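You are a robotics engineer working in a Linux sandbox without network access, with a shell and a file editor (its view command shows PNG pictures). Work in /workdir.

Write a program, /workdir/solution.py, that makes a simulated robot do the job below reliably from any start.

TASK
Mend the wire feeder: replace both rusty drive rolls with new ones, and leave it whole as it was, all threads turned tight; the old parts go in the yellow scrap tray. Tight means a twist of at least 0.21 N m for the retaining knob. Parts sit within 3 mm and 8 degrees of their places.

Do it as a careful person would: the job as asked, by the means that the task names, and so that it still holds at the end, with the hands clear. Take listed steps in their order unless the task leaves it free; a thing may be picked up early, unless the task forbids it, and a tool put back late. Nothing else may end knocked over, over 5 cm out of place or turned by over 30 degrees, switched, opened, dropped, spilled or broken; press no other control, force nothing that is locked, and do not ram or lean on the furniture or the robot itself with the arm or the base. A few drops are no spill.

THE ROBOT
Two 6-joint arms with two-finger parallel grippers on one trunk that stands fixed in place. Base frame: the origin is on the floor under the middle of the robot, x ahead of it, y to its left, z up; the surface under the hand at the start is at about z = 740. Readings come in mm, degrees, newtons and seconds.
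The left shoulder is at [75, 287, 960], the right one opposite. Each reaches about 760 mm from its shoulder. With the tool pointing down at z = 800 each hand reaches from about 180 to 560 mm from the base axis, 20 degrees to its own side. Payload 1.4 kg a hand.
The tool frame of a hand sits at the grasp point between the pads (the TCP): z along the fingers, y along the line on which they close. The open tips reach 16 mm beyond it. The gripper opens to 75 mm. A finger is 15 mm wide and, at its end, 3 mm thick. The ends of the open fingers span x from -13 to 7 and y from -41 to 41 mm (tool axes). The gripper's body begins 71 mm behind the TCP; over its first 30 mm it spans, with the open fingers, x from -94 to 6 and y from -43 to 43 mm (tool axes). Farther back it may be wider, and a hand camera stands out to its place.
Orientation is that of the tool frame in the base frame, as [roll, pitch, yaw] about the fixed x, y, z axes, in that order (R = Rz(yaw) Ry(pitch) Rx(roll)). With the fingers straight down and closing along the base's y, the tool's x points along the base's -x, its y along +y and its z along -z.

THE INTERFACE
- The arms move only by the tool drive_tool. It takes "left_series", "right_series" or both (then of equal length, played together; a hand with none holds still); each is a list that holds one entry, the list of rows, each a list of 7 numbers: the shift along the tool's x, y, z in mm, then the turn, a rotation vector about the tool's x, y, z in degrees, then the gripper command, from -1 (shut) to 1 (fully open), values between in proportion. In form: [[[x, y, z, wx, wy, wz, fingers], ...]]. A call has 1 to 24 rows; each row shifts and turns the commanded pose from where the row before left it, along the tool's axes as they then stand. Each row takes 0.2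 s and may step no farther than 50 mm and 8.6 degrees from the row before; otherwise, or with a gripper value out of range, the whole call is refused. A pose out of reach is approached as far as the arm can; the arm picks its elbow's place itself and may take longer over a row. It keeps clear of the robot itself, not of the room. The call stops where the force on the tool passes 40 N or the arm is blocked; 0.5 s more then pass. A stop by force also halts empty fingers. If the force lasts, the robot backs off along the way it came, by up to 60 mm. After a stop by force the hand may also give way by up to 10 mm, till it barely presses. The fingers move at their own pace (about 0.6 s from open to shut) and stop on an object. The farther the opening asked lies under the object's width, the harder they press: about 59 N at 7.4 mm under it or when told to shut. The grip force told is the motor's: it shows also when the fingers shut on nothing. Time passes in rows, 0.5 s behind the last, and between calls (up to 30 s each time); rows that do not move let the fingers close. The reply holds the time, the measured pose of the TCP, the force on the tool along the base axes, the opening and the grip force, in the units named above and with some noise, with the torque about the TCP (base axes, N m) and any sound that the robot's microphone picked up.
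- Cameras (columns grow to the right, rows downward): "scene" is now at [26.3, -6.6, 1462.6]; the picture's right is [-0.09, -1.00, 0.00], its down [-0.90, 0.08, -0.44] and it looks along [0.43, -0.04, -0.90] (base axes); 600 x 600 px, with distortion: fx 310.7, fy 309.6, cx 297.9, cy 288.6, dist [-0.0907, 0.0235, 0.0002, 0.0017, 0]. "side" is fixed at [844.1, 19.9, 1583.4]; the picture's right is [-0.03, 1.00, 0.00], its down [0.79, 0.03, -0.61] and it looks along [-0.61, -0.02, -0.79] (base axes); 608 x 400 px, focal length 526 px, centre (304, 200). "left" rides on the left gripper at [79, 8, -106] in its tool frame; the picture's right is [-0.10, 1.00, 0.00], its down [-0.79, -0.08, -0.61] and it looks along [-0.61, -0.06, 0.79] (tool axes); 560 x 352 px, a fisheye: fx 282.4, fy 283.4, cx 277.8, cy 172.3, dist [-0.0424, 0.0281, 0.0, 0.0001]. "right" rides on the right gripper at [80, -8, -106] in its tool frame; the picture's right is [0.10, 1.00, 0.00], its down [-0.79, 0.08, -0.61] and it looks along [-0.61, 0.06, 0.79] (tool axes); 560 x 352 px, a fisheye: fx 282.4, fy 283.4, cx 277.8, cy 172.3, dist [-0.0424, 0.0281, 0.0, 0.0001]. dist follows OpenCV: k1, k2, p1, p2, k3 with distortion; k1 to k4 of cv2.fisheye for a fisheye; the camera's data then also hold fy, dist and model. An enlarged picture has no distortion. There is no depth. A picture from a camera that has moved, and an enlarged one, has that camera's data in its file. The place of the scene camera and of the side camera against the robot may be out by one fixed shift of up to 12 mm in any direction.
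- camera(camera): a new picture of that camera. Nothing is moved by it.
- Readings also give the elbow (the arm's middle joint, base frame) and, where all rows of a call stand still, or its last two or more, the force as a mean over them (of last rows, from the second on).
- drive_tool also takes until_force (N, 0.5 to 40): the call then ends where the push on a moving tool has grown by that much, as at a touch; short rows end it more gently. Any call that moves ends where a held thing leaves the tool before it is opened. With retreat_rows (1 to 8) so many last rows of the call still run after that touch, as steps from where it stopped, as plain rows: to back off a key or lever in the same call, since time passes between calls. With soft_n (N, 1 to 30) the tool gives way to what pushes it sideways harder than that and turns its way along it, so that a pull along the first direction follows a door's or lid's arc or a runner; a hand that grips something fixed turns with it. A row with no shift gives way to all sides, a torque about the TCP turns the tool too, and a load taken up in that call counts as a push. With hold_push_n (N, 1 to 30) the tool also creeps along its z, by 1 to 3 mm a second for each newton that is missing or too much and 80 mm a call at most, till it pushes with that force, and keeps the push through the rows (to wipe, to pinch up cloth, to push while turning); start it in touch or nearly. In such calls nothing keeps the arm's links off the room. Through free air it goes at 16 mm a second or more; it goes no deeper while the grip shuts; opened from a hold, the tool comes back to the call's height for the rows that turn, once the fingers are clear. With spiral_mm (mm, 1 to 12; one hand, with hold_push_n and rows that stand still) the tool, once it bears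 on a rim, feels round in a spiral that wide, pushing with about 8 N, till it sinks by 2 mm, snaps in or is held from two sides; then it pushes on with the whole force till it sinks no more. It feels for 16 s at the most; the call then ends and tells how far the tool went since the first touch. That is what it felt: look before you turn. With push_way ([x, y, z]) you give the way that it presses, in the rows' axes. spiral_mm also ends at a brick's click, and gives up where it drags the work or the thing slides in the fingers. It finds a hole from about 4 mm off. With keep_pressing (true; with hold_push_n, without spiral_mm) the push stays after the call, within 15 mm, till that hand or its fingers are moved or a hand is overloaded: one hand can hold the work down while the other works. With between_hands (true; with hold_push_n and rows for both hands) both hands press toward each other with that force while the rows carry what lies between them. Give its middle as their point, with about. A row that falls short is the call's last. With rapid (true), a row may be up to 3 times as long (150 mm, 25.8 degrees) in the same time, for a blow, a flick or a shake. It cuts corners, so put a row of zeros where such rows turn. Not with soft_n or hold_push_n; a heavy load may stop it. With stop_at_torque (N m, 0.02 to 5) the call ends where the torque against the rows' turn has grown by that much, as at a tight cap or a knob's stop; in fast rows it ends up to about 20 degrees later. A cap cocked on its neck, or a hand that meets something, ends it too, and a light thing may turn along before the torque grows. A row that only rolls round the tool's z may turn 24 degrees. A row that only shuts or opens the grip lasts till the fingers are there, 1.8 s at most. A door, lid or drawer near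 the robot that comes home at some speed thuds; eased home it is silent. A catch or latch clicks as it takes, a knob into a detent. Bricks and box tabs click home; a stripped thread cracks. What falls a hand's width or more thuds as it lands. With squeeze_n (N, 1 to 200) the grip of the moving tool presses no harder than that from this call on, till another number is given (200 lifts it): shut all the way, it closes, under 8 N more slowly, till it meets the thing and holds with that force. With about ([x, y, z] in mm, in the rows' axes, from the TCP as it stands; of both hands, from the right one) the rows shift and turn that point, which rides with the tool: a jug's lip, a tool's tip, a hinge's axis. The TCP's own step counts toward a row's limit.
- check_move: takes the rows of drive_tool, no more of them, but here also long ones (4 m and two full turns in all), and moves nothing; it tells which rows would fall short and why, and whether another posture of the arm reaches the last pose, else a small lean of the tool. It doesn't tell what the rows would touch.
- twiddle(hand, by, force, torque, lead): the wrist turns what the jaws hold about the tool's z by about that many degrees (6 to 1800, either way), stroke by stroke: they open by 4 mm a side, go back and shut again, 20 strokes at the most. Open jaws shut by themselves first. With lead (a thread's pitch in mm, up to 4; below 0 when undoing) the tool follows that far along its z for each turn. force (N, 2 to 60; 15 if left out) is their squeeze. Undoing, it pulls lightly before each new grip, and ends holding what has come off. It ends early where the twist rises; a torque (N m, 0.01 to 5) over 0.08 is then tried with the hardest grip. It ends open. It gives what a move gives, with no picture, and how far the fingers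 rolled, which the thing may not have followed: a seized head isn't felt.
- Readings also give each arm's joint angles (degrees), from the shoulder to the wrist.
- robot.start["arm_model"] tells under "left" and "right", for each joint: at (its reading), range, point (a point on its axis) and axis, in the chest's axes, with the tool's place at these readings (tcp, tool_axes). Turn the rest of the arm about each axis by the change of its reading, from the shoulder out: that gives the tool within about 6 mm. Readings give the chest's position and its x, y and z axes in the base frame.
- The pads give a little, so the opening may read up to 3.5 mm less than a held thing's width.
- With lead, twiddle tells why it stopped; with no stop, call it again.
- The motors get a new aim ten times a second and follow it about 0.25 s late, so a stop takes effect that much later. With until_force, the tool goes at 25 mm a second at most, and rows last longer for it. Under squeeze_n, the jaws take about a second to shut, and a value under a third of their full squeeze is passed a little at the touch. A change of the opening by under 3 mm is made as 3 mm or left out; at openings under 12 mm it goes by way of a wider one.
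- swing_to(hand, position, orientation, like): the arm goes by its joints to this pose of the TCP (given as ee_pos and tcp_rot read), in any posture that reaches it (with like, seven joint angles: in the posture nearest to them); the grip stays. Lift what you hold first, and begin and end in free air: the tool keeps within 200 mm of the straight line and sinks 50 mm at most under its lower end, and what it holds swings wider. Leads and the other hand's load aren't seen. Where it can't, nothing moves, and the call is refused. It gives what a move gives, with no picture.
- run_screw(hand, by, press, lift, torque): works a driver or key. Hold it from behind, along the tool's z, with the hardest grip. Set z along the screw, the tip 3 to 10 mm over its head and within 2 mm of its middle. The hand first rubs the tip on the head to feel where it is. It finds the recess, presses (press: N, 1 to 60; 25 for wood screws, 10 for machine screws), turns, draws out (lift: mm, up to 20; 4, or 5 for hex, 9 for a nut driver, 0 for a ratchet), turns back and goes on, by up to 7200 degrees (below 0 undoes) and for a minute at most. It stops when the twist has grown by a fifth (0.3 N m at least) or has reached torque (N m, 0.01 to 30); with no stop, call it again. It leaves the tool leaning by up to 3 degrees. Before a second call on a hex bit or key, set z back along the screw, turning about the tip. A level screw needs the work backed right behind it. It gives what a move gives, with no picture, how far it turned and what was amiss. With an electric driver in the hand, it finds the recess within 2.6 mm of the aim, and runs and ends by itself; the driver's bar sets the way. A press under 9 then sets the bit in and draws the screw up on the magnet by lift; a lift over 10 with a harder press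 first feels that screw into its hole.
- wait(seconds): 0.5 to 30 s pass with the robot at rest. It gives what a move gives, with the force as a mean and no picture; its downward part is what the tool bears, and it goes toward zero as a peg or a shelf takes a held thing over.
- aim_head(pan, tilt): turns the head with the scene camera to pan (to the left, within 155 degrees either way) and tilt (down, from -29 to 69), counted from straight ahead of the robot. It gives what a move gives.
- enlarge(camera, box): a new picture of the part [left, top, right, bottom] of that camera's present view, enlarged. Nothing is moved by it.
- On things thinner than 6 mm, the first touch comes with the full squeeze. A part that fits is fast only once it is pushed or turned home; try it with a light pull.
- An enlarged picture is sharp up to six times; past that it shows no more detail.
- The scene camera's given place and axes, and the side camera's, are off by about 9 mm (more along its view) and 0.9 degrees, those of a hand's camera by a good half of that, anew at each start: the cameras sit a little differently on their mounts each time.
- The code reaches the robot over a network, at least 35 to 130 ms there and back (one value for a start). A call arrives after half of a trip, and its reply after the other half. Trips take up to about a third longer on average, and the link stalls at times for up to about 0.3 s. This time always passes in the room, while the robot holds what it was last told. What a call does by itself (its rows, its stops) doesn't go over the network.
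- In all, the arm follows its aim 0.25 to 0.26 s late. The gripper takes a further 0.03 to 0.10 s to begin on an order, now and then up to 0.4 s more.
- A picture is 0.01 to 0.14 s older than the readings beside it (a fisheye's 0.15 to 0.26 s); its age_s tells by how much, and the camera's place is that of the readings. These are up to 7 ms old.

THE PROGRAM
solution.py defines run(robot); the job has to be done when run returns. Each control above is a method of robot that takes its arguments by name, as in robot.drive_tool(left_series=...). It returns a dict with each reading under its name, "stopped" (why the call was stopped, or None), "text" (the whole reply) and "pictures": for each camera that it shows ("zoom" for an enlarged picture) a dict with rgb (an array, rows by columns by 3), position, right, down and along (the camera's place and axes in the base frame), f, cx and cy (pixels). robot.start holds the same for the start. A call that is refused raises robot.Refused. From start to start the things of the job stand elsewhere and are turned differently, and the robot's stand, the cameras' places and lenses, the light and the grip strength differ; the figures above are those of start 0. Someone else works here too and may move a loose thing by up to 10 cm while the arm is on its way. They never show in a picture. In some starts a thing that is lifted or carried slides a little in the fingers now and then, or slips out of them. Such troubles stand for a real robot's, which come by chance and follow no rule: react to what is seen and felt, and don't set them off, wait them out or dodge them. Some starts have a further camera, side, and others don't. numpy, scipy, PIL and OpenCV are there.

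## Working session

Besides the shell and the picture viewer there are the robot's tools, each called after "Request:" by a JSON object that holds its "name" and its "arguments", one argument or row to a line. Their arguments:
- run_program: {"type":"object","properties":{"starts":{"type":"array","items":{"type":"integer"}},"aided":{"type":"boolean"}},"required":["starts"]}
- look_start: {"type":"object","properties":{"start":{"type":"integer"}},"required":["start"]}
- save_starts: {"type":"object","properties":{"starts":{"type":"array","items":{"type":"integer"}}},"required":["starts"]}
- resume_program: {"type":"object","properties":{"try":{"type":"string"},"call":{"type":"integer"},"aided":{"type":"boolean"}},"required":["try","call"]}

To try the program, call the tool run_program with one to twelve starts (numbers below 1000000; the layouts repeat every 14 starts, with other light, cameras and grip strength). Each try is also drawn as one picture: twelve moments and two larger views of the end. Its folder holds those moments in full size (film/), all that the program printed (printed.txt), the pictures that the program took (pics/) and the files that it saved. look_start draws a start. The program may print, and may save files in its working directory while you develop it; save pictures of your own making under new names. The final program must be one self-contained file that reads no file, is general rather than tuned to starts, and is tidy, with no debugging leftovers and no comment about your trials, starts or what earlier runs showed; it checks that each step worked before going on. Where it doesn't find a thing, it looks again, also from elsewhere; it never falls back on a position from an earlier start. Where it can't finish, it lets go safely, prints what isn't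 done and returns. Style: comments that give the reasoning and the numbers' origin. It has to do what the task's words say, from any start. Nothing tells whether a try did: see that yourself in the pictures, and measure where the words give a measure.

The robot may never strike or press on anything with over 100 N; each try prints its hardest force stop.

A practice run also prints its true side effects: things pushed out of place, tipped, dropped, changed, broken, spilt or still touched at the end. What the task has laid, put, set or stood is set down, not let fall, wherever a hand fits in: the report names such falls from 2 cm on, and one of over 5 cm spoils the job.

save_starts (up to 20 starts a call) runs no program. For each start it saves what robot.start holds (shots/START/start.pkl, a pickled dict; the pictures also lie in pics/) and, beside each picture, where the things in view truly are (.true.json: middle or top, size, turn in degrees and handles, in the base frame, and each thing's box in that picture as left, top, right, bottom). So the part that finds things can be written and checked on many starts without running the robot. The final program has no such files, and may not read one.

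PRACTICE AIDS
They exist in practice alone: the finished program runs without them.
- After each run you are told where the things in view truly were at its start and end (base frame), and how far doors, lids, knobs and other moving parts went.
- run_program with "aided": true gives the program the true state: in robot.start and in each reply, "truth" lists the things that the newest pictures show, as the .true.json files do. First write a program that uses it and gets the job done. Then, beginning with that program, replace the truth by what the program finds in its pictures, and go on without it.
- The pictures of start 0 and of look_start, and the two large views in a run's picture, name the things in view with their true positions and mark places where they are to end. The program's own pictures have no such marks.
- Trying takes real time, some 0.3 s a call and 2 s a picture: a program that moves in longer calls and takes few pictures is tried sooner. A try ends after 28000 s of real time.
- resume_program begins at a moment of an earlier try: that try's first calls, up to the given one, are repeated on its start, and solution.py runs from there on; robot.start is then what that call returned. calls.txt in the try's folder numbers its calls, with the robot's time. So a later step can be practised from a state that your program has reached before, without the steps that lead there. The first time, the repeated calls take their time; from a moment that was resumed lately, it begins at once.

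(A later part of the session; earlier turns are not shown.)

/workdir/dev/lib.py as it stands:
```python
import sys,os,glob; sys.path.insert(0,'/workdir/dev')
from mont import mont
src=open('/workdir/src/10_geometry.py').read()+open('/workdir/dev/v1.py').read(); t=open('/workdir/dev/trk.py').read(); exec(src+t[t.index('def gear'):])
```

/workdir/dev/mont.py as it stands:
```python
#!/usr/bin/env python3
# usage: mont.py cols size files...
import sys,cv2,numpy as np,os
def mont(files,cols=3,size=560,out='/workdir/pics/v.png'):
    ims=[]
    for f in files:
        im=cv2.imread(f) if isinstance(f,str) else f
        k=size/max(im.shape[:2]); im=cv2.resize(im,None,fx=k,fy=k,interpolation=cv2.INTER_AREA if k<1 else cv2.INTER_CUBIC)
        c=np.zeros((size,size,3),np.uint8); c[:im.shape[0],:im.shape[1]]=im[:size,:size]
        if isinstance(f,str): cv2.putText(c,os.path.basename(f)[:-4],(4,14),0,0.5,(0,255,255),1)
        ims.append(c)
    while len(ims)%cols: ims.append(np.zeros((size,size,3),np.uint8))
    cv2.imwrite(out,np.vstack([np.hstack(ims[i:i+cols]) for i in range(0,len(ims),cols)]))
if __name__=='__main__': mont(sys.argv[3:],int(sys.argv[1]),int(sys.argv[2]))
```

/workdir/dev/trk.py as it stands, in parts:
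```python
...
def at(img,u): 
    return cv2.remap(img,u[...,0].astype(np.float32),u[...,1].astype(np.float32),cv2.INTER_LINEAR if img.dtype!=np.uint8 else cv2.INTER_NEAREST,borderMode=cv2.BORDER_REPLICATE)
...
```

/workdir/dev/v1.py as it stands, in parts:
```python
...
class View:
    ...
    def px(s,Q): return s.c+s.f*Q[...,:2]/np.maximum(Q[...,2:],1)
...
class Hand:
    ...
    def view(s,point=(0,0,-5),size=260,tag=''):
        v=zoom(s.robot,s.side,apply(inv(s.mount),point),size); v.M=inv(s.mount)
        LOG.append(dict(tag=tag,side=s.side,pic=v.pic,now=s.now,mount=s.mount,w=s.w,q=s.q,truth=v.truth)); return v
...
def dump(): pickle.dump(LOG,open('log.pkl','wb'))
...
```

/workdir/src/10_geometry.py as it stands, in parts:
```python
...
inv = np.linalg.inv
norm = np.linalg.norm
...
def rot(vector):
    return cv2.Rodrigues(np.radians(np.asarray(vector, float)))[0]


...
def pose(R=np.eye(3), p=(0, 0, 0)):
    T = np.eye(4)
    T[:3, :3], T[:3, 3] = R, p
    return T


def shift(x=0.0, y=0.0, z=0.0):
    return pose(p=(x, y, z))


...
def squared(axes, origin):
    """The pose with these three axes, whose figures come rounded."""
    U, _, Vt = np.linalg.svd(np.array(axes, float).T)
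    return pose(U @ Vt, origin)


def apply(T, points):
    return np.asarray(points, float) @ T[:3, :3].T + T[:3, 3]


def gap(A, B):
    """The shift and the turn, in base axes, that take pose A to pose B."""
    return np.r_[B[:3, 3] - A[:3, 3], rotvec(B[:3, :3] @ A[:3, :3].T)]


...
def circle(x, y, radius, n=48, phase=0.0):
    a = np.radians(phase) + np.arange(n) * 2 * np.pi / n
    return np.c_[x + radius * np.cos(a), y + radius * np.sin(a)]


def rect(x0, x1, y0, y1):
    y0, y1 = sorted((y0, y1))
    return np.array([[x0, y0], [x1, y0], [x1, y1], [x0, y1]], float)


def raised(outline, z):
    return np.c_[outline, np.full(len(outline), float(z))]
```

Request:
{"name": "run_program", "arguments": {
  "starts": [9],
  "aided": true
}}

```text
start 9: the program ran to its end; ended at 155 s after 123 calls; force stops 0; side effects: feeder roll0 is still touched; picture: runs/011_start9/film.png
truly, at the start (base frame, mm): drive roll middle [387.0, 270.0, 746.0], turned 171.0 degrees; drive roll middle [251.0, 384.0, 746.0], turned 38.0 degrees; retaining knob middle [345.0, 134.0, 835.0], turned -90.0 degrees; retaining knob middle [345.0, 66.0, 835.0], turned -90.0 degrees; rusty drive roll middle [345.0, 134.0, 817.0], turned -90.0 degrees; rusty drive roll middle [345.0, 66.0, 817.0], turned -90.0 degrees; feeder scrap top [246.0, -158.0, 744.0], turned -83.0 degrees; yellow scrap tray middle [246.0, -158.0, 755.0], turned -83.0 degrees; wire feeder leaflet middle [582.0, 7.0, 873.0], turned -105.0 degrees
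truly, at the end (base frame, mm): drive roll middle [342.0, 137.0, 845.0], turned 150.0 degrees; drive roll middle [251.0, 384.0, 746.0], turned 38.0 degrees; retaining knob middle [308.0, 172.0, 810.0], turned -180.0 degrees; retaining knob middle [345.0, 66.0, 835.0], turned -90.0 degrees; rusty drive roll middle [446.0, 382.0, 746.0], turned -67.0 degrees; rusty drive roll middle [345.0, 66.0, 817.0], turned -90.0 degrees; feeder scrap top [246.0, -158.0, 744.0], turned -83.0 degrees; wire feeder leaflet middle [582.0, 7.0, 873.0], turned -105.0 degrees; yellow scrap tray middle [246.0, -158.0, 755.0], turned -83.0 degrees
6 13.27 -1.25 -0.5   0.37] 
11 89.8 [ -0.4   -1.51 845.83] [ -0.21   2.61 851.85] w 27.0 [ 0.2 -0.8  0.5] [0.   0.01 0.  ] [ 3.04 -1.6  10.21 -1.07 -1.    0.47] ([343.0, 133.0, 847.0], -90.0, 1)
[54] held     t=94.0 now [341.15 134.88 883.35] lag [-1.41 -0.63  1.08 -0.38 -0.3  -0.41] F [ 0.9 -0.2 -0.1] T [0.01 0.05 0.01] w 27.0
[([343.0, 134.0, 871.0], -180.0, 2), ([345.0, 66.0, 835.0], -90.0, 0)] [345.16 133.2  876.  ]
   fix heldknobw 402 0.54 [ 0.25 -0.16 -0.23  0.06  0.07  0.02]
[59] abv      t=97.6 now [305.93 173.4  825.74] lag [-0.57  1.85 -2.58 -0.05  0.22 -0.08] F [ 0.7 -0.2 -0.2] T [0.   0.02 0.01] w 26.8
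[60] dn       t=99.0 now [306.55 173.49 821.25] lag [-1.2   2.31 -7.02 -0.08  0.23  0.02] F [-1.4  0.6  6.4] T [-0.05  0.   -0.01] w 26.8
[([308.0, 172.0, 810.0], -180.0, 0), ([345.0, 66.0, 835.0], -90.0, 0)]
   fix stud 377 0.52 [ 0.19 -0.48 -0.28 -0.05  0.16 -0.04]
[73] roll     t=108.3 now [340.92 135.18 826.37] lag [ 0.96 -0.06  2.49 -0.21 -0.67 -0.36] F [0.  0.4 0.7] T [-0.05  0.    0.02] w 39.1
[75] lift     t=110.2 now [340.02 136.45 842.75] lag [ 4.47 -2.18  7.18 -0.75 -1.13 -0.12] F [ 0.1 -0.2 -1.9] T [ 0.    0.03 -0.01] w 39.1
[76] lift     t=111.3 now [341.01 136.53 888.25] lag [ 2.54 -2.27  6.75 -0.67 -0.94 -0.22] F [ 1.2  0.4 -2. ] T [ 0.01 -0.01  0.04] w 39.1
[([345.0, 134.0, 879.0], -90.0, 0), ([345.0, 66.0, 817.0], -90.0, 0)] [344.01 135.31 878.15]
[81] dn       t=117.3 now [443.55 379.9  756.66] lag [ 2.29  0.21 -6.56 -0.05 -0.32 -0.03] F [-2.7 -0.4  2.3] T [0.06 0.02 0.  ] w 39.1
[([446.0, 382.0, 746.0], -67.0, 0), ([345.0, 66.0, 817.0], -90.0, 0)]
   fix bare 316 0.48 [-2.23  1.08  0.37 -0.64 -1.35  0.14]
   fix bare 304 0.62 [ 1.97 -0.48 -1.47  0.09 -0.57 -0.16]
   fix bare 294 0.63 [-2.39 -2.42  0.51  0.5   0.29 -0.34]
   fix bare 279 0.4 [-3.36  2.99  1.63 -0.35 -1.62 -0.04]
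   fix bare 265 0.46 [-2.01  0.98  1.48  0.03 -0.98 -0.03]
([387.0, 270.0, 746.0], 171.0, 0) 1.0
[114] pick     t=146.7 now [383.77 269.94 758.5 ] lag [ 0.53 -1.78 -0.88 -0.68 -0.18  0.15] F [0.3 0.8 1.1] T [-0.11  0.01 -0.02] w 61.9
[115] pick     t=148.4 now [383.66 269.44 758.39] lag [ 0.63 -1.28 -0.78 -0.37 -0.25  0.09] F [0.3 0.3 0.1] T [0.   0.02 0.01] w 39.0
   fix heldneww 331 0.54 [-0.36  0.34  1.88  0.57  0.52  0.3 ]
[([342.0, 137.0, 845.0], 150.0, 0), ([251.0, 384.0, 746.0], 38.0, 0)] [342.29 134.66 848.14]
[123] end      t=154.4 now [339.27 135.75 858.25] lag [ 0.73  1.07 -3.01  0.17  0.19 -0.1 ] F [ 1.2  0.3 -0.3] T [0.04 0.02 0.  ] w 39.0
```

```bash
cd /workdir; head -20 runs/011_start9/printed.txt | cut -c1-220; cd dev; cat > t4.py <<'E'
from lib import *
L=pickle.load(open('../runs/011_start9/log.pkl','rb'))
print([(i,l['tag']) for i,l in enumerate(L)])
ims=[np.ascontiguousarray(np.asarray(l['pic']['rgb'])[...,::-1]) for l in L]
g=lambda t:[ims[i] for i,l in enumerate(L) if l['tag']==t]
mont([g('heldknob')[0],g('heldknob')[2],g('parked')[0],g('parked')[1],g('close')[2],g('newtable')[1],g('heldnew')[0],g('heldnew')[2],g('shaft')[0]],3,520)
E
python3 t4.py
```

```text
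mount left [ 0.22  2.31  2.14  0.2  -0.21  0.05] 0.9789029535864979
   fix  422 0.76 [ 0.09 -1.84  1.21 -0.3  -1.4  -4.13]
   fix  414 0.73 [ 0.69  0.46 -0.29 -0.2  -0.47  0.17]
   fix  349 0.76 [-2.21 -2.7   0.19 -0.06  0.42 -0.32]
   fix  375 0.6 [1.75 2.58 0.33 0.27 1.41 0.47]
0 32.6 [  0.18   0.83 839.27] [  0.64   3.58 839.18] w 27.0 [-0.2 -0.6 -9.5] [ 0.06 -0.05 -0.06] [ 2.39 -2.66 16.17 -1.25 -0.54  0.34] ([345.0, 134.0, 836.0], 90.0, 0)
1 37.9 [ -1.27   0.01 841.79] [  0.31   2.78 843.47] w 26.8 [ 0.8 -0.8 -9.6] [ 0.21  0.18 -0.01] [ 2.69 -1.79 12.54 -1.1  -0.55  0.5 ] ([345.0, 134.0, 836.0], -90.0, 0)
2 43.1 [  1.39  -0.59 841.12] [  0.45   2.89 842.58] w 27.0 [ 2.2 -1.7 -9.1] [ 0.29  0.34 -0.07] [ 2.55 -1.92 14.06 -1.28 -0.33  0.56] 
3 48.3 [ -0.33   0.1  841.31] [  0.     2.58 842.67] w 27.0 [-0.6 -1.1 -9.8] [ 0.13  0.05 -0.03] [ 2.97 -1.59 14.5  -1.16 -0.48  0.42] 
4 53.3 [  0.96   0.72 843.01] [ -0.09   2.05 844.75] w 26.8 [-0.5 -1.1 -9. ] [ 0.2   0.02 -0.06] [ 3.06 -1.09 13.01 -0.77 -0.66  0.7 ] 
5 58.5 [ -0.74   0.12 843.79] [  0.21   2.39 845.37] w 26.8 [ 1.  -1.2 -8.7] [ 0.2   0.15 -0.06] [ 2.79 -1.36 13.03 -1.16 -0.54  0.63] ([345.0, 134.0, 839.0], -90.0, 0)
6 63.7 [ -0.46   0.   843.61] [  0.27   2.69 845.16] w 27.0 [-0.6 -0.3 -8.6] [ 0.12  0.02 -0.08] [ 2.7  -1.68 13.86 -1.15 -0.76  0.46] 
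7 68.9 [ -0.26   0.71 843.9 ] [  0.22   2.88 845.46] w 27.0 [ 0.4 -1.5 -9.4] [ 0.33  0.38 -0.05] [ 2.73 -1.92 14.12 -0.96 -0.41  0.49] 
8 74.0 [  0.05  -0.5  844.53] [  0.7    2.59 846.26] w 27.0 [ 1.7 -1.8 -7.6] [ 0.27  0.27 -0.05] [ 2.18 -1.59 13.98 -1.06 -0.63  0.72] 
9 79.6 [ -0.27   0.22 846.2 ] [ -0.13   2.38 847.65] w 27.0 [ 1.2 -2.5 -9.2] [ 0.27  0.27 -0.02] [ 3.04 -1.38 13.14 -0.91 -0.54  0.49] ([345.0, 134.0, 841.0], -90.0, 0)
10 84.6 [  0.13   0.35 846.88] [ -0.03   2.61 848.17] w 27.0 [ 0.5 -0.3 -9.2] [ 0.22  0.19 -0.06] [ 2.94 -1.56 13.27 -1.25 -0.5   0.37] 
11 89.8 [ -0.4   -1.51 845.83] [ -0.21   2.61 851.85] w 27.0 [ 0.2 -0.8  0.5] [0.   0.01 0.  ] [ 3.04 -1.6  10.21 -1.07 -1.    0.47] ([343.0, 133.0, 847.0], -90.0, 1)
[54] held     t=94.0 now [341.15 134.88 883.35] lag [-1.41 -0.63  1.08 -0.38 -0.3  -0.41] F [ 0.9 -0.2 -0.1] T [0.01 0.05 0.01] w 27.0
[([343.0, 134.0, 871.0], -180.0, 2), ([345.0, 66.0, 835.0], -90.0, 0)] [345.16 133.2  876.  ]
   fix heldknobw 402 0.54 [ 0.25 -0.16 -0.23  0.06  0.07  0.02]
[(0, ''), (1, ''), (2, 'close'), (3, ''), (4, 'close'), (5, ''), (6, 'close'), (7, 'heldknob'), (8, 'heldknobw'), (9, 'heldknob'), (10, 'heldknob'), (11, 'parked'), (12, 'parked'), (13, 'stud'), (14, 'studc'), (15, 'onshaft'), (16, 'heldroll'), (17, 'heldroll'), (18, 'rustytable'), (19, 'bare'), (20, 'shaft'), (21, 'bare'), (22, 'shaft'), (23, 'bare'), (24, 'shaft'), (25, 'bare'), (26, 'shaft'), (27, 'bare'), (28, 'shaft'), (29, 'newtable'), (30, 'newtable'), (31, 'newtable'), (32, 'heldnew'), (33, 'heldnew'), (34, 'heldnew'), (35, 'heldneww')]
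```

View /workdir/pics/v.png

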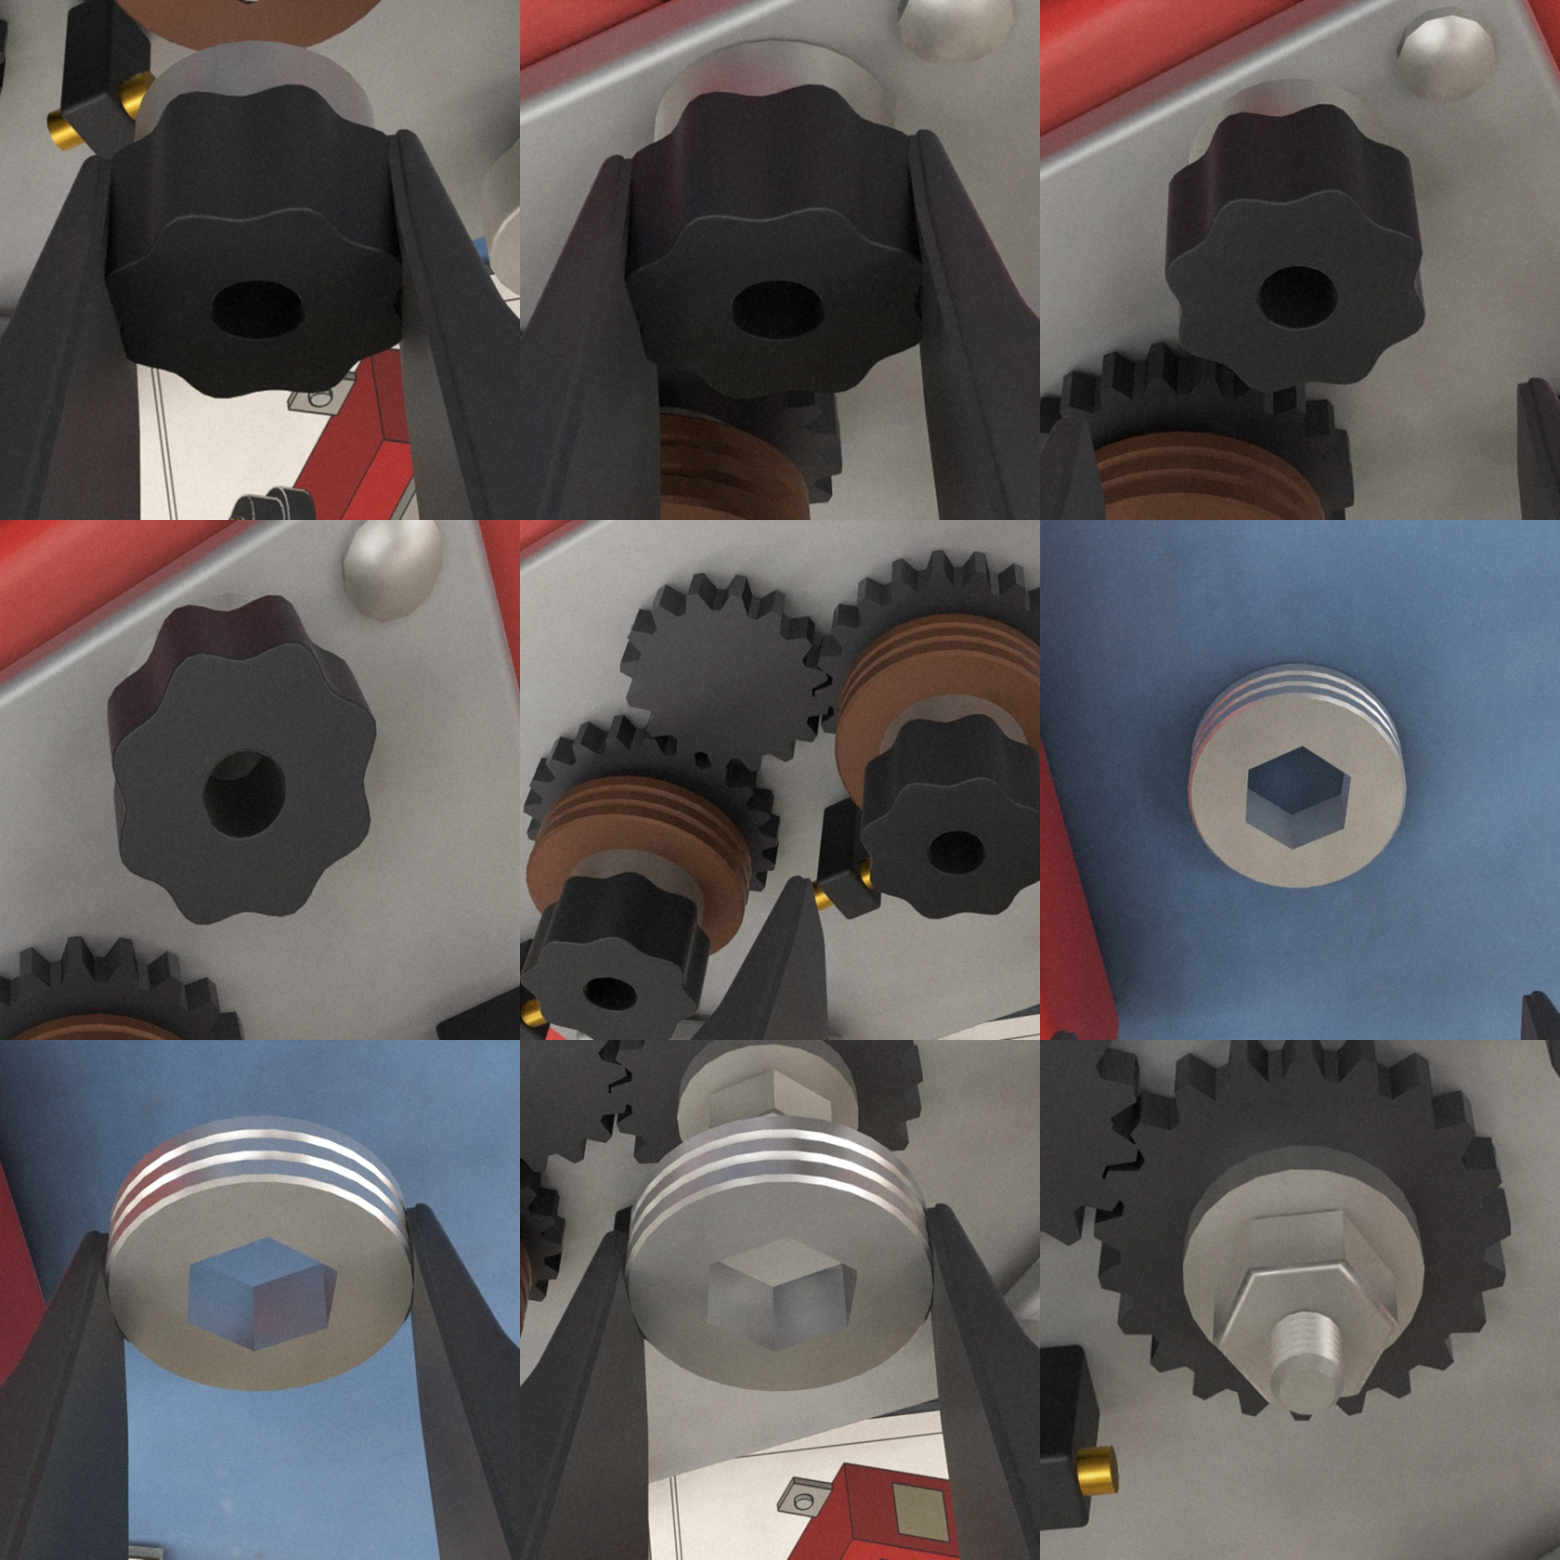

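```bash
cd /workdir/dev; cat > t6.py <<'E'
from lib import *
L=pickle.load(open('../runs/011_start9/log.pkl','rb'))
Tf=L[0]['Tf']
def ortho(l,z,x0,x1,y0,y1,k):
    v=View(l['pic']); T=inv(l['mount'])@inv(l['now'])@Tf
    X,Y=np.meshgrid(np.arange(x1,x0,-1/k),np.arange(y1,y0,-1/k),indexing='ij')
    u=v.px(apply(T,np.dstack([X,Y,X*0+z]))); im=at(np.ascontiguousarray(v.rgb[...,::-1]).astype(np.float32),u); im=(255*(im/255)**.6).astype(np.uint8)
    for cx,cy,r in ((0,34,24),(0,-34,24),(-21,0,18)): cv2.circle(im,(int((y1-cy)*k),int((x1-cx)*k)),int(r*k),(0,255,0),1)
    return im
mont([ortho(L[2],805,-50,50,-50,50,8),ortho(L[6],805,-50,50,-50,50,8),ortho(L[20],805,-35,35,0,70,11),ortho(L[22],805,-35,35,0,70,11)],2,800)
E
python3 t6.py
```

```text
(no output)
```

View /workdir/pics/v.png

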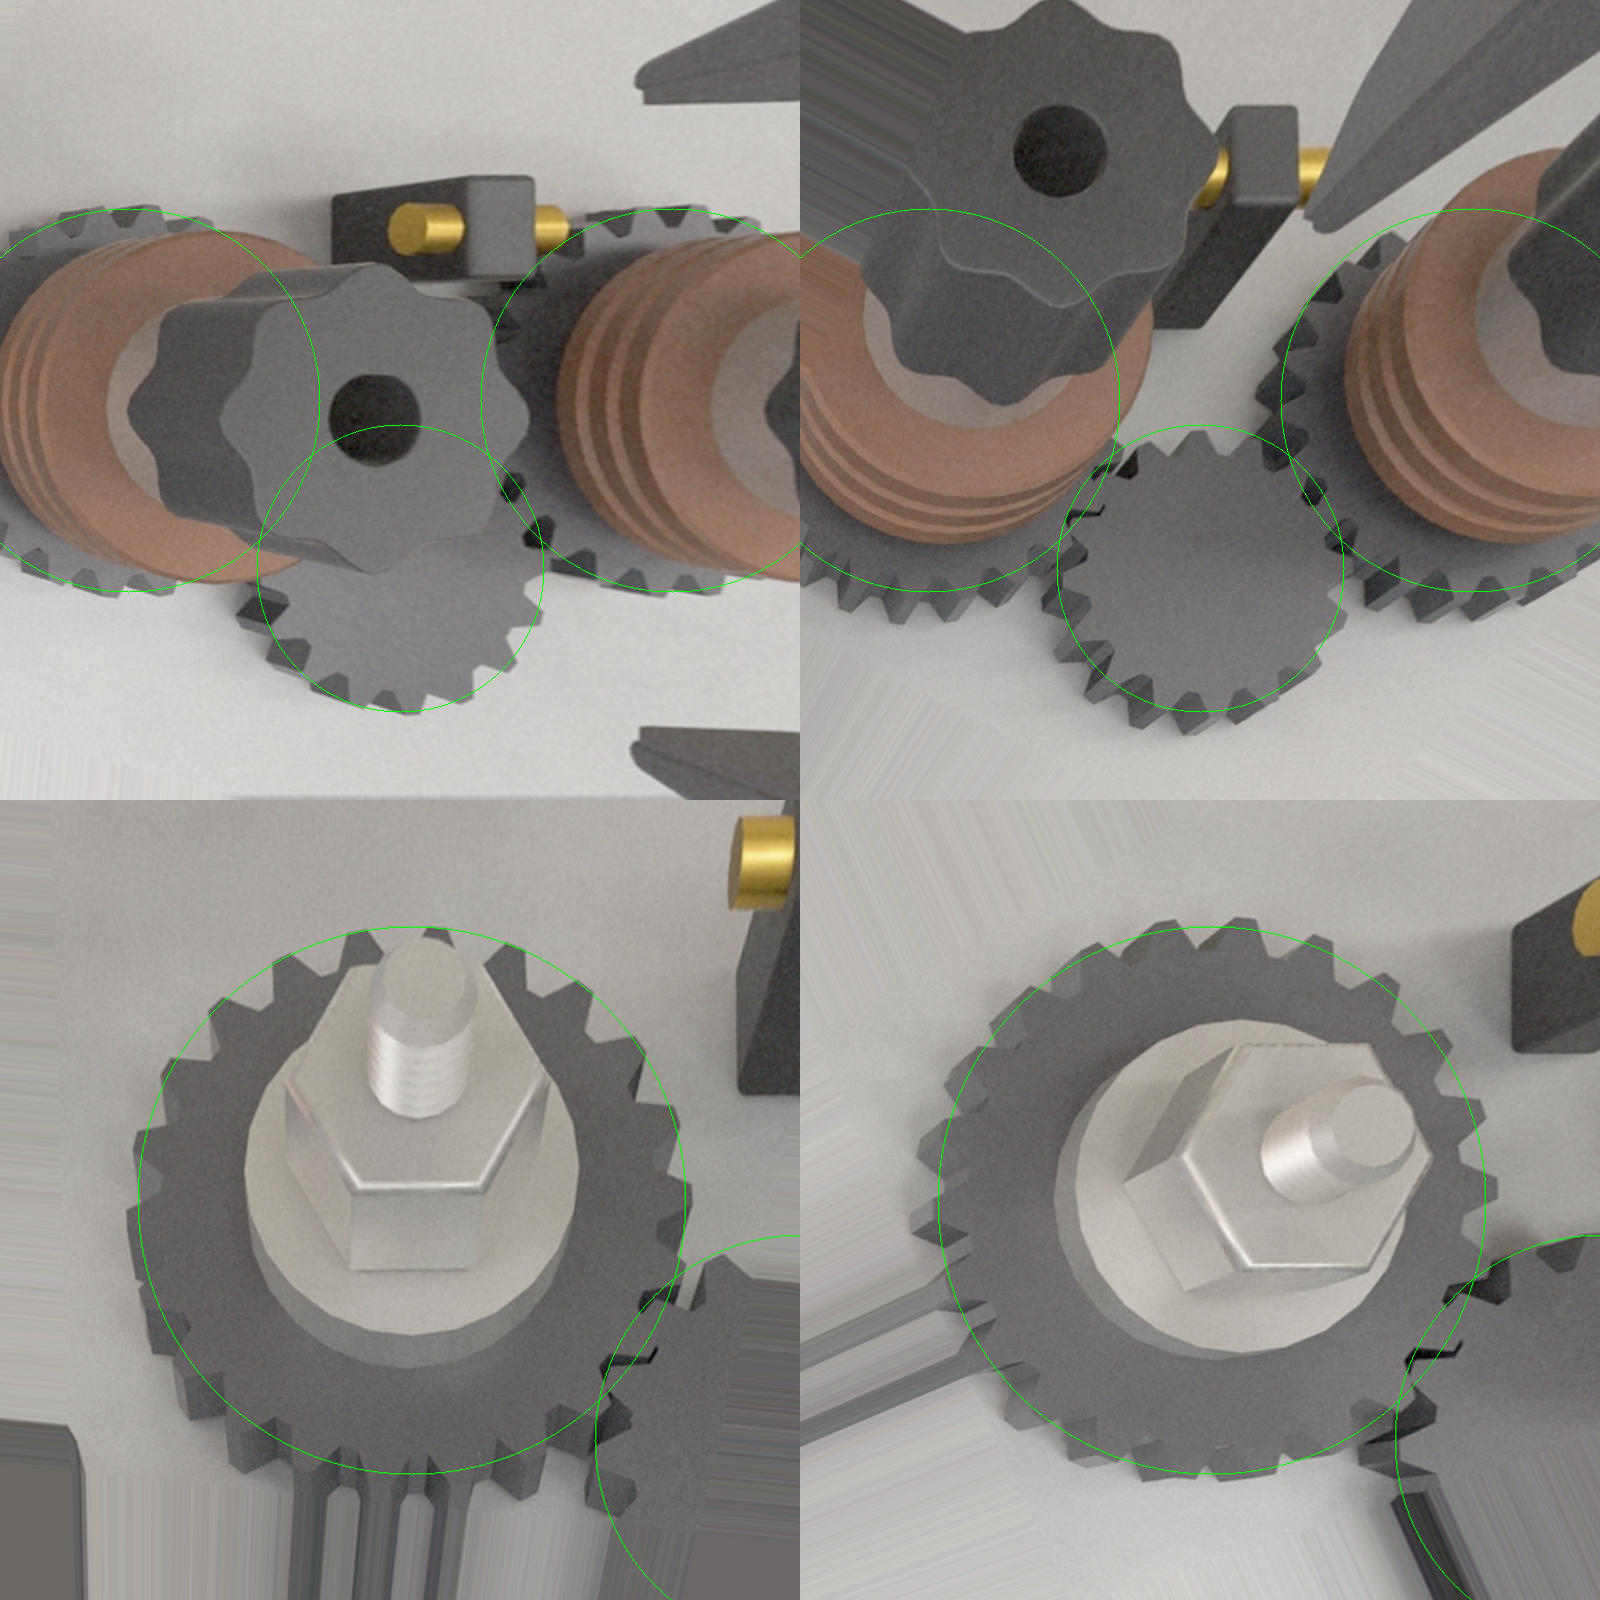

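```bash
cd /workdir/dev; cat ba1.py; cat > t7.py <<'E'
from lib import *
L=pickle.load(open('../runs/011_start9/log.pkl','rb'))
Tf=L[0]['Tf']
for i,(cx,cy,r) in ((20,(0,34,22.7)),(22,(0,34,22.7)),(24,(0,34,22.7)),(6,(-21,0,16.7)),(4,(-21,0,16.7)),(21,(-21,0,16.7))):
    l=L[i]; v=View(l['pic']); T=inv(l['mount'])@inv(l['now'])@Tf
    a=np.radians(np.arange(720)/2); P=np.c_[cx+r*np.cos(a),cy+r*np.sin(a),a*0+805]
    s=at(v.ch[0],v.px(apply(T,P))[None])[0]; s=np.log(s); s=s-cv2.GaussianBlur(s[None],(0,0),30)[0]
    F=np.array([abs((s*np.exp(1j*n*a)).sum()) for n in range(12,28)]); print(i,12+F.argmax(),F.round())
E
python3 t7.py
```

```text
import sys; sys.path.insert(0,'dev')
from trk import *; from mont import mont; import pickle,time
D=[list(d) for d in pickle.load(open('/tmp/D.pkl','rb')) if d[4]>.4]
M=dict(M0); M.update(gz0=800,pz=799,pz0=795,sx0=15,sx1=26,sy0=88,sy1=102,vr=4)
free=[k for k in M if k not in('ix','iy','iz','rr','rz','kz')]
sc={k:(.05 if 'w' in k else 1) for k in free}
for d in D: d.append(View(d[0]['pic']))
for it,R in enumerate([8,8,6,6,5,4,4,3,3,2,2,2]):
    parts=feeder(M); pert=[feeder({**M,k:M[k]+.01*sc[k]}) for k in free]
    A=np.eye(len(free))*.5; b=np.zeros(len(free)); gs=[]; ims=[]
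    for d in D:
        v=d[-1]; T,m,r,good=track(v,d[2],parts,d[3],(R,R)); d[2]=T; gs.append(good.mean()); sig=max(R/2.5,.7)
        eye=inv(T)[:3,3]; u=v.px(app(T,m['P']))
        Jm=np.array([((v.px(app(T,outline(p,eye,m['C'])[0][m['k']]))-u)*m['n']).sum(1)/.01 for p in pert]).T
        Q=app(T,m['P']); G=v.f/Q[:,2:]*np.c_[m['n'],-(m['n']*Q[:,:2]).sum(1)/Q[:,2]]; J=np.c_[G,np.cross(Q-Q.mean(0),G)*np.pi/180]
        w=(m['st']>0)/(1+(r/sig)**2)**2*np.where(m['M']==HOLE,3,1); W=w[:,None]
        K=np.linalg.solve(J.T@(W*J),J.T@(W*Jm)); Jr=Jm-J@K; A+=Jr.T@(W*Jr); b+=Jr.T@(w*r)
        if it==11:
            ims.append(draw(v,T,m,r)); C=pose(p=[*d[1],0])@inv(T); print(d[0]['tag'],len(r),good.mean().round(2),np.std(r[good]).round(2),C[:3,3]-v.T[:3,3],rv(C[:3,:3]@v.T[:3,:3].T))
    x=np.linalg.solve(A,b)
    for k,e in zip(free,x): M[k]+=e*sc[k]
    print(it,np.mean(gs).round(3),abs(x).max().round(2))
print({k:round(float(v),2) for k,v in M.items()})
mont([ims[i] for i in (1,4,6,9,10,11)],3,600)
pickle.dump((M,[d[:-1] for d in D]),open('/tmp/D2.pkl','wb'))
20 21 [ 8. 20.  7. 11. 22.  6. 32. 25. 63. 86. 25. 49. 23. 27. 12. 13.]
22 21 [ 7.  4. 20. 18. 16. 36. 34. 31. 42. 61. 13. 32. 37. 34. 30. 25.]
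24 21 [ 8. 10. 21. 13.  3. 11. 41. 22. 13. 71. 16. 48. 30. 23. 17. 28.]
6 17 [50. 48. 64. 51. 41. 89. 58. 39. 24. 12. 14.  9. 19. 14. 23. 21.]
4 13 [27. 70. 50. 25. 23. 26. 37. 58. 26. 18. 13.  6. 21. 29. 10. 17.]
21 16 [21. 56. 43. 90. 99. 16. 66. 38. 34. 27. 19. 24.  5. 24.  2.  6.]
```

```bash
cd /workdir; cat > src/20_shapes.py <<'E'
# ---------------------------------------------------------------- shapes

UP = np.array([0.0, 0, 1])
# What a surface looks like. PLAIN things only hide others.
DARK, RED, PLATE, STEEL, RUST, PLAIN = range(1, 7)


class Shape:
    """Prisms (outline, bottom, top, skin) along z, and points on their edges.

    Each point knows its edge's direction and the two faces that meet there, which
    tells from where it is seen. A clockwise outline is a hole.
    """

    def __init__(self, prisms, spacing=2.5):
        self.prisms, rows = prisms, []

        def add(points, *columns):
            rows.append(np.hstack([points] + [np.broadcast_to(c, (len(points), np.shape(c)[-1])) for c in columns]))

        for outline, bottom, top, skin in prisms:
            if skin in (RED, PLAIN):
                continue
            sides = np.roll(outline, -1, 0) - outline
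            lengths = norm(sides, axis=1)
            along = raised(sides / lengths[:, None], 0)
            outward = np.cross(along, UP)
            counts = np.maximum(1, np.round(lengths / spacing)).astype(int)
            k = np.repeat(np.arange(len(outline)), counts)
            rim = outline[k] + sides[k] * np.concatenate([(np.arange(n) + 0.5) / n for n in counts])[:, None]
            add(raised(rim, top), along[k], UP, outward[k], [skin, True])
            add(raised(rim, bottom), along[k], -UP, outward[k], [skin, True])
            for z in np.linspace(bottom, top, int((top - bottom) / spacing) + 1)[1:-1]:
                add(raised(outline, z), UP, np.roll(outward, 1, 0), outward, [skin, False])
        rows = np.vstack(rows)
        self.points, self.along, self.face, self.other = (rows[:, i:i + 3] for i in (0, 3, 6, 9))
        self.skin, self.level = rows[:, 12].astype(int), rows[:, 13] > 0

    def facing(self, eye):
        to_eye = eye - self.points
        return (to_eye * self.face).sum(1) > 0, (to_eye * self.other).sum(1) > 0


def cog(x, y, teeth, root, tip, phase, foot=0.7, crest=0.2):
    """A gear's outline; a tooth's foot and crest are given as shares of the pitch."""
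    a = np.radians(phase) + (np.arange(teeth)[:, None] + np.array([-foot, -crest, crest, foot]) / 2).ravel() * 2 * np.pi / teeth
    return np.c_[x, y] + np.tile([root, tip, tip, root], teeth)[:, None] * np.c_[np.cos(a), np.sin(a)]


E
cat > src/30_vision.py <<'E'
# ---------------------------------------------------------------- pictures

def camera_pose(picture):
    return squared([picture['right'], picture['down'], picture['along']], picture['position'])


def project(lens, Q):
    """The pixels of points given in a camera's axes, through that camera's lens."""
    xy = Q[..., :2] / np.maximum(Q[..., 2:], 1e-3)
    if 'dist' in lens:
        k, r2 = lens['dist'], np.minimum((xy ** 2).sum(-1, keepdims=True), 1e4) + 1e-12
        if lens.get('model') == 'fisheye':
            a = np.arctan(np.sqrt(r2))
            xy = xy * a * (1 + a ** 2 * (k[0] + a ** 2 * (k[1] + a ** 2 * (k[2] + a ** 2 * k[3])))) / np.sqrt(r2)
        else:
            xy = (xy * (1 + r2 * (k[0] + r2 * (k[1] + r2 * k[4])) + 2 * (xy @ [k[3], k[2]])[..., None])
                  + r2 * [k[3], k[2]])
    # Pixel centres lie at whole numbers in OpenCV, at halves in the camera's data.
    return xy * [lens['f'], lens.get('fy', lens['f'])] + [lens['cx'] - 0.5, lens['cy'] - 0.5]


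def sample(image, pixels, how=cv2.INTER_LINEAR):
    pixels = np.clip(pixels, -1e4, 1e4).astype(np.float32)
    return cv2.remap(image, pixels[..., 0], pixels[..., 1], how, borderMode=cv2.BORDER_REPLICATE)


class View:
    """A picture, with the place of its camera and of whatever blocks its sight."""

    def __init__(self, picture, place, blockers=()):
        self.lens, self.place = picture, place
        self.rgb = np.ascontiguousarray(picture['rgb'])
        self.smooth = cv2.GaussianBlur(self.rgb.astype(np.float32), (0, 0), 0.8)
        self.size = np.array(self.rgb.shape[1::-1])
        self.blocked = np.zeros(self.rgb.shape[:2], np.uint8)
        for corners in blockers:
            cv2.fillConvexPoly(self.blocked, cv2.convexHull(self.fixed(corners)), 1, shift=3)

    def pixels(self, Q):
        return project(self.lens, Q)

    def fixed(self, Q):
        """Pixels in eighths, as OpenCV's drawing takes them."""
        return np.clip(self.pixels(Q) * 8, -1e6, 1e6).round().astype(np.int32)

    def clear(self, pixels):
        """Which of these pixels are in the picture and not blocked."""
        free = sample(self.blocked, pixels.reshape(1, -1, 2), cv2.INTER_NEAREST).reshape(pixels.shape[:-1]) == 0
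        return free & (pixels > 4).all(-1) & (pixels < self.size - 5).all(-1)

    def across(self, T, points, along):
        """The pixels of edge points at pose T (in the camera's axes), and the unit normals there."""
        pixels = self.pixels(apply(T, points))
        d = self.pixels(apply(T, points + 0.1 * along)) - pixels
        return pixels, d[:, ::-1] * [-1, 1] / np.maximum(norm(d, axis=1), 1e-9)[:, None]

    def paint(self, T, prisms):
        """The skin that each pixel should show; low and far prisms are painted first."""
        skins, eye = np.zeros_like(self.blocked), inv(T)[:3, 3]
        for outline, bottom, top, skin in sorted(prisms, key=lambda p: (p[2], -norm(p[0].mean(0) - eye[:2]))):
            low, high = (self.fixed(apply(T, raised(outline, z))) for z in (bottom, top))
            for wall in np.stack([low, np.roll(low, -1, 0), np.roll(high, -1, 0), high], 1):
                cv2.fillConvexPoly(skins, wall, skin, shift=3)
            cv2.fillPoly(skins, [high], skin, shift=3)
        return skins


def slopes(image, pixels, normals, reach):
    """The image's slope along each normal, every half pixel out to reach either way."""
    s = np.arange(-reach - 1.5, reach + 1.6, 0.5)
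    lines = pixels[:, None] + s[:, None] * normals[:, None]
    aside = normals[:, None, ::-1] * [1.5, -1.5]
    values = sum(sample(image, lines + k * aside) for k in (-1, 0, 1)) / 3
    return (values[:, 4:] - values[:, :-4]) / 2


def peaks(strength, least):
    """Where each row of slopes peaks, in pixels from its middle, and whether it is a real edge."""
    s = (np.arange(strength.shape[1]) - strength.shape[1] // 2) / 2
    i, j = 1 + (strength * (1 - 0.3 * (s / s[-1]) ** 2))[:, 1:-1].argmax(1), np.arange(len(strength))
    a, b, c = strength[j, i - 1], strength[j, i], strength[j, i + 1]
    found = (b > least) & (b > np.maximum(a, c) - 0.12 * least)
    return s[i] + 0.25 * np.clip((c - a) / np.maximum(2 * b - a - c, 1e-9), -2, 2), found


def fit(view, T, matcher, reaches, prior=None, doubt=(10, 10, 10, 3, 3, 3)):
    """Moves pose T (in the camera's axes) until the edges that matcher pairs up coincide.

    The pose is drawn toward prior (T itself if none is given), whose own axes may be
    out by doubt. Returns it with the share of the edge points that lie within a pixel.
    """
    prior, stiffness = T if prior is None else prior, 1 / np.square(doubt)
    for reach in reaches:
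        points, targets, normals, found = matcher(view, T, reach)
        if found.sum() < 12:
            return T, 0.0
        scale = max(reach / 2.5, 0.8)
        for _ in range(3):
            Q = apply(T, points)
            miss = ((targets - view.pixels(Q)) * normals).sum(1)
            G = view.lens['f'] / Q[:, 2:] * np.c_[normals, -(normals * Q[:, :2]).sum(1) / Q[:, 2]] @ T[:3, :3]
            J = np.c_[G, np.radians(np.cross(points, G))]
            weight = found / (1 + (miss / scale) ** 2) ** 2 / scale ** 2     # strays count for little
            step = np.linalg.solve(J.T @ (weight[:, None] * J) + np.diag(stiffness),
                                   J.T @ (weight * miss) + stiffness * gap(np.eye(4), inv(T) @ prior))
            T = T @ pose(rot(step[3:]), step[:3])
    return T, float(np.mean(found & (abs(miss) < 1)))


# For an outline with the first skin inside and the second outside: the mix of
# red, green and blue that rises across it.
CONTRASTS = {(DARK, PLATE): (0, 1, 0), (PLATE, RED): (1, -1, 0), (STEEL, DARK): (0, -1, 0),
             (RUST, PLATE): (-1, 1, 0), (RUST, DARK): (-1, 1, 0)}


def outline_matcher(shape):
    """Pairs the outlines of a shape seen from above with steps of the right colour."""
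    def matcher(view, T, reach):
        one, other = shape.facing(inv(T)[:3, 3])
        k = np.flatnonzero(one != other)
        pixels, normals = view.across(T, shape.points[k], shape.along[k])
        outward = view.pixels(apply(T, shape.points[k] + 0.1 * (shape.face[k] + shape.other[k]))) - pixels
        normals *= np.sign((outward * normals).sum(1))[:, None]
        inside, near, far = sample(view.paint(T, shape.prisms),
                                   pixels + np.array([-1.5, 2, 3.5])[:, None, None] * normals, cv2.INTER_NEAREST)
        mix = np.zeros((len(k), 3))
        for (a, b), colour in CONTRASTS.items():
            mix[(shape.skin[k] == a) & (inside == a) & (near == b) & (far == b)] = colour
        use = mix.any(1) & view.clear(pixels)
        k, pixels, normals, mix = k[use], pixels[use], normals[use], mix[use]
        if not len(k):
            return pixels, pixels, normals, use[use]
        matcher.k = k
        offset, found = peaks((slopes(view.smooth, pixels, normals, reach) * mix[:, None]).sum(2), 2.5)
        return shape.points[k], pixels + offset[:, None] * normals, normals, found
    return matcher


E
cat > dev/lib2.py <<'E'
import sys,os,glob,pickle,time; sys.path.insert(0,'/workdir/dev')
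from mont import mont
for f in sorted(glob.glob('/workdir/src/*.py')): exec(compile(open(f).read(),f,'exec'))
exec(compile(open('/workdir/dev/hooks.py').read(),'/workdir/dev/hooks.py','exec'))
def drawm(view,T,matcher,R=2,gamma=.7):
    im=(255*(view.rgb[...,::-1]/255.)**gamma).astype(np.uint8).copy()
    P,tg,n,found=matcher(view,T,R); u=view.pixels(apply(T,P)); e=((tg-u)*n).sum(1)
    for p,x,s in zip(u,e,found): cv2.circle(im,tuple((p*8).round().astype(int)),8,(0,255,0) if abs(x)<1 and s else (255,0,255),-1,cv2.LINE_AA,3)
    return im
E
cat > dev/ba2.py <<'E'
from lib2 import *
def oldfingers(w):
    out=[]
    for g in (1,-1):
        out.append(np.array([(x,g*(w/2+y),z) for x0,x1,y1,z in ((-13,9,5,18),(-30,14,16,-20)) for x in (x0,x1) for y in (-2,y1)]))
        out.append(np.array([(x,g*(w/2+y),z) for x0,x1,y1,z in ((-30,14,16,-20),(-70,16,36,-72)) for x in (x0,x1) for y in (-2,y1)]))
    return out
M={'pF': -52.94, 'pB': 94.95, 'py': 105.04, 'pz': 796.86, 'pz0': 790.68, 'pinx': -20.84, 'pr0': 15.5, 'pr1': 18, 'pph': 0, 'gz0': 799, 'gz1': 806, 'gr0': 21.5, 'gr1': 24, 'w0': 0.7, 'w1': 0.2, 'gphL': 0, 'gphR': 0, 'cx0': 15.12, 'cx1': 26.15, 'cy': 3.81, 'cz': 820.55, 'sx0': 15.31, 'sx1': 26.22, 'sy0': 88, 'sy1': 100.96, 'vx': 49.02, 'vy': 88.16, 'vr': 5.04, 'vz': 811.95, 'vz0': 809.82, 'rr': 20.0,'rz0':811.5,'rz1':822.5,'cr':14.5,'cz1':811,'kr':13.5,'ka':1,'kz0':833,'kz1':847}
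def star(x,y,r,a,ph=0):
    t=np.arange(64)*2*np.pi/64; return np.c_[x,y]+(r+a*np.cos(8*t))[:,None]*np.c_[np.cos(t+ph),np.sin(t+ph)]
def model(m,rolls,knobs,parked=False):
    P=[(rect(-60,100,-122,122),740,m['pz0'],RED),(rect(m['pF'],m['pB'],-m['py'],m['py']),m['pz0'],m['pz'],PLATE),
       (cog(m['pinx'],0,16,m['pr0'],m['pr1'],m['pph'],m['w0'],m['w1']),m['gz0'],m['gz1'],DARK),(rect(m['cx0'],m['cx1'],-m['cy'],m['cy']),m['pz'],m['cz'],DARK),
       (rect(18,23,-8.5,8.5),814,m['cz']-1,PLAIN)]
    if parked: P+=[(circle(-35,72,19,16),797,823,PLAIN)]
    for k,g in enumerate((1,-1)):
        P+=[(cog(0,34*g,21,m['gr0'],m['gr1'],m['gph'+'LR'[k]],m['w0'],m['w1']),m['gz0'],m['gz1'],DARK),
            (rect(m['sx0'],m['sx1'],g*m['sy0'],g*m['sy1']),m['pz'],m['cz'],DARK),(rect(18,23,g*79,g*109),814,m['cz']-1,PLAIN),
            (circle(m['vx'],g*m['vy'],9,8),m['pz'],m['vz0'],PLATE),(circle(m['vx'],g*m['vy'],m['vr'],12),m['vz0'],m['vz'],DARK),(circle(77.5,g*51.3,16.5,16),800,821.6,PLAIN)]
        if rolls[k]: P+=[(circle(0,34*g,m['rr']),m['rz0'],m['rz1'],RUST)]
        else: P+=[(circle(0,34*g,m['cr'],24),m['gz1'],m['cz1'],STEEL),(circle(0,34*g,11,6,30),811,823,PLAIN)]
        if knobs[k]: P+=[(circle(0,34*g,12.5,16),823,833,PLAIN),(star(0,34*g,m['kr'],m['ka']),m['kz0'],m['kz1'],DARK)]
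        else: P+=[(circle(0,34*g,4.5,8),823,832,PLAIN)]
    return Shape(P)
D=[]
L=pickle.load(open('../runs/011_start9/log.pkl','rb')); Tf=L[0]['Tf']
for i,l in enumerate(L):
    if 'rolls' in l and l['tag'] in('','close','stud','studc','bare','shaft'):
        Mi=inv(l['mount']); D.append(dict(tag=f'{i}{l["tag"]}',v=View(l['pic'],None,[apply(Mi,h) for h in oldfingers(l['w'])]),T=Mi@inv(l['now'])@Tf,st=(l['rolls'],l['knobs'],i>10)))
for d in pickle.load(open('/tmp/D2.pkl','rb'))[1]: D.append(dict(tag='o'+d[0]['tag'],v=View(d[0]['pic'],None,d[3]),T=d[2],st=([1,1],[1,1],False)))
C=shift(z=815)
def fit0(d,sh,R):
    T,g=fit(d['v'],d['T'],outline_matcher(sh),R,doubt=(100,100,100,30,30,30)); return T,g
if __name__=='__main__':
  for key,per in (('gphL',17.14),('gphR',17.14),('pph',22.5)):
    sc=[]
    for p in np.arange(8)*per/8:
        sc.append(np.mean([fit0(d,model({**M,key:p},*d['st']),(4,2))[1] for d in D[:6]]))
    M[key]=np.argmax(sc)*per/8; print(key,np.round(sc,2))
  free=[k for k in M if k not in('kz1',)]; sc={k:(.05 if k[0]=='w' else 1) for k in free}
  for it,R in enumerate([8,8,6,6,5,4,4,3,3,2,2,2,2,2]):
    A=np.eye(len(free))*.5; b=np.zeros(len(free)); gs=[]; ims=[]; cache={}
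    for d in D:
        key=str(d['st'])
        if key not in cache: cache[key]=(model(M,*d['st']),[model({**M,k:M[k]+1e-5*sc[k]},*d['st']) for k in free])
        sh,pert=cache[key]; v=d['v']; T,g=fit0(d,sh,(R,R)); d['T']=T; gs.append(g); sig=max(R/2.5,.7)
        mt=outline_matcher(sh); P,tg,n,found=mt(v,T,R); Q=apply(T,P); u=v.pixels(Q); r=((tg-u)*n).sum(1)
        Jm=np.array([((v.pixels(apply(T,p.points[mt.k]))-u)*n).sum(1)/1e-5 if len(p.points)==len(sh.points) else r*0 for p in pert]).T
        G=v.lens['f']/Q[:,2:]*np.c_[n,-(n*Q[:,:2]).sum(1)/Q[:,2]]; J=np.c_[G,np.cross(Q-Q.mean(0),G)*np.pi/180]
        w=found/(1+(r/sig)**2)**2*min(1,(700/v.lens['f'])); W=w[:,None]
        K=np.linalg.solve(J.T@(W*J),J.T@(W*Jm)); Jr=Jm-J@K; A+=Jr.T@(W*Jr); b+=Jr.T@(w*r)
        if it==13: ims.append(drawm(v,T,mt)); print(d['tag'],len(r),round(g,2),np.std(r[found&(abs(r)<1)]).round(2),end='; ')
    x=np.linalg.solve(A,b)
    for k,e in zip(free,x): M[k]+=e*sc[k]
    print(it,np.mean(gs).round(3),abs(x).max().round(2))
  print({k:round(float(v),2) for k,v in M.items()})
  pickle.dump((M,[d['T'] for d in D]),open('/tmp/D3.pkl','wb'))
  mont([ims[i] for i in (1,5,6,7,9,10)],3,600)
E
cd dev; time python3 ba2.py
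```

```text
gphL [0.62 0.62 0.63 0.62 0.63 0.62 0.62 0.63]
gphR [0.63 0.63 0.63 0.63 0.63 0.62 0.62 0.63]
pph [0.63 0.65 0.63 0.61 0.6  0.6  0.6  0.62]
0 0.651 1.88
1 0.712 1.91
2 0.733 1.87
3 0.758 0.57
4 0.773 0.48
5 0.771 0.5
6 0.76 0.67
7 0.761 0.69
8 0.766 0.3
9 0.767 0.15
10 0.764 0.07
11 0.764 0.04Traceback (most recent call last):
  File "/workdir/dev/ba2.py", line 51, in <module>
    K=np.linalg.solve(J.T@(W*J),J.T@(W*Jm)); Jr=Jm-J@K; A+=Jr.T@(W*Jr); b+=Jr.T@(w*r)
    r = gufunc(a, b, signature=signature)
    raise LinAlgError("Singular matrix")
numpy.linalg.LinAlgError: Singular matrix

real	0m24.043s
user	0m23.588s
sys	0m0.408s
```

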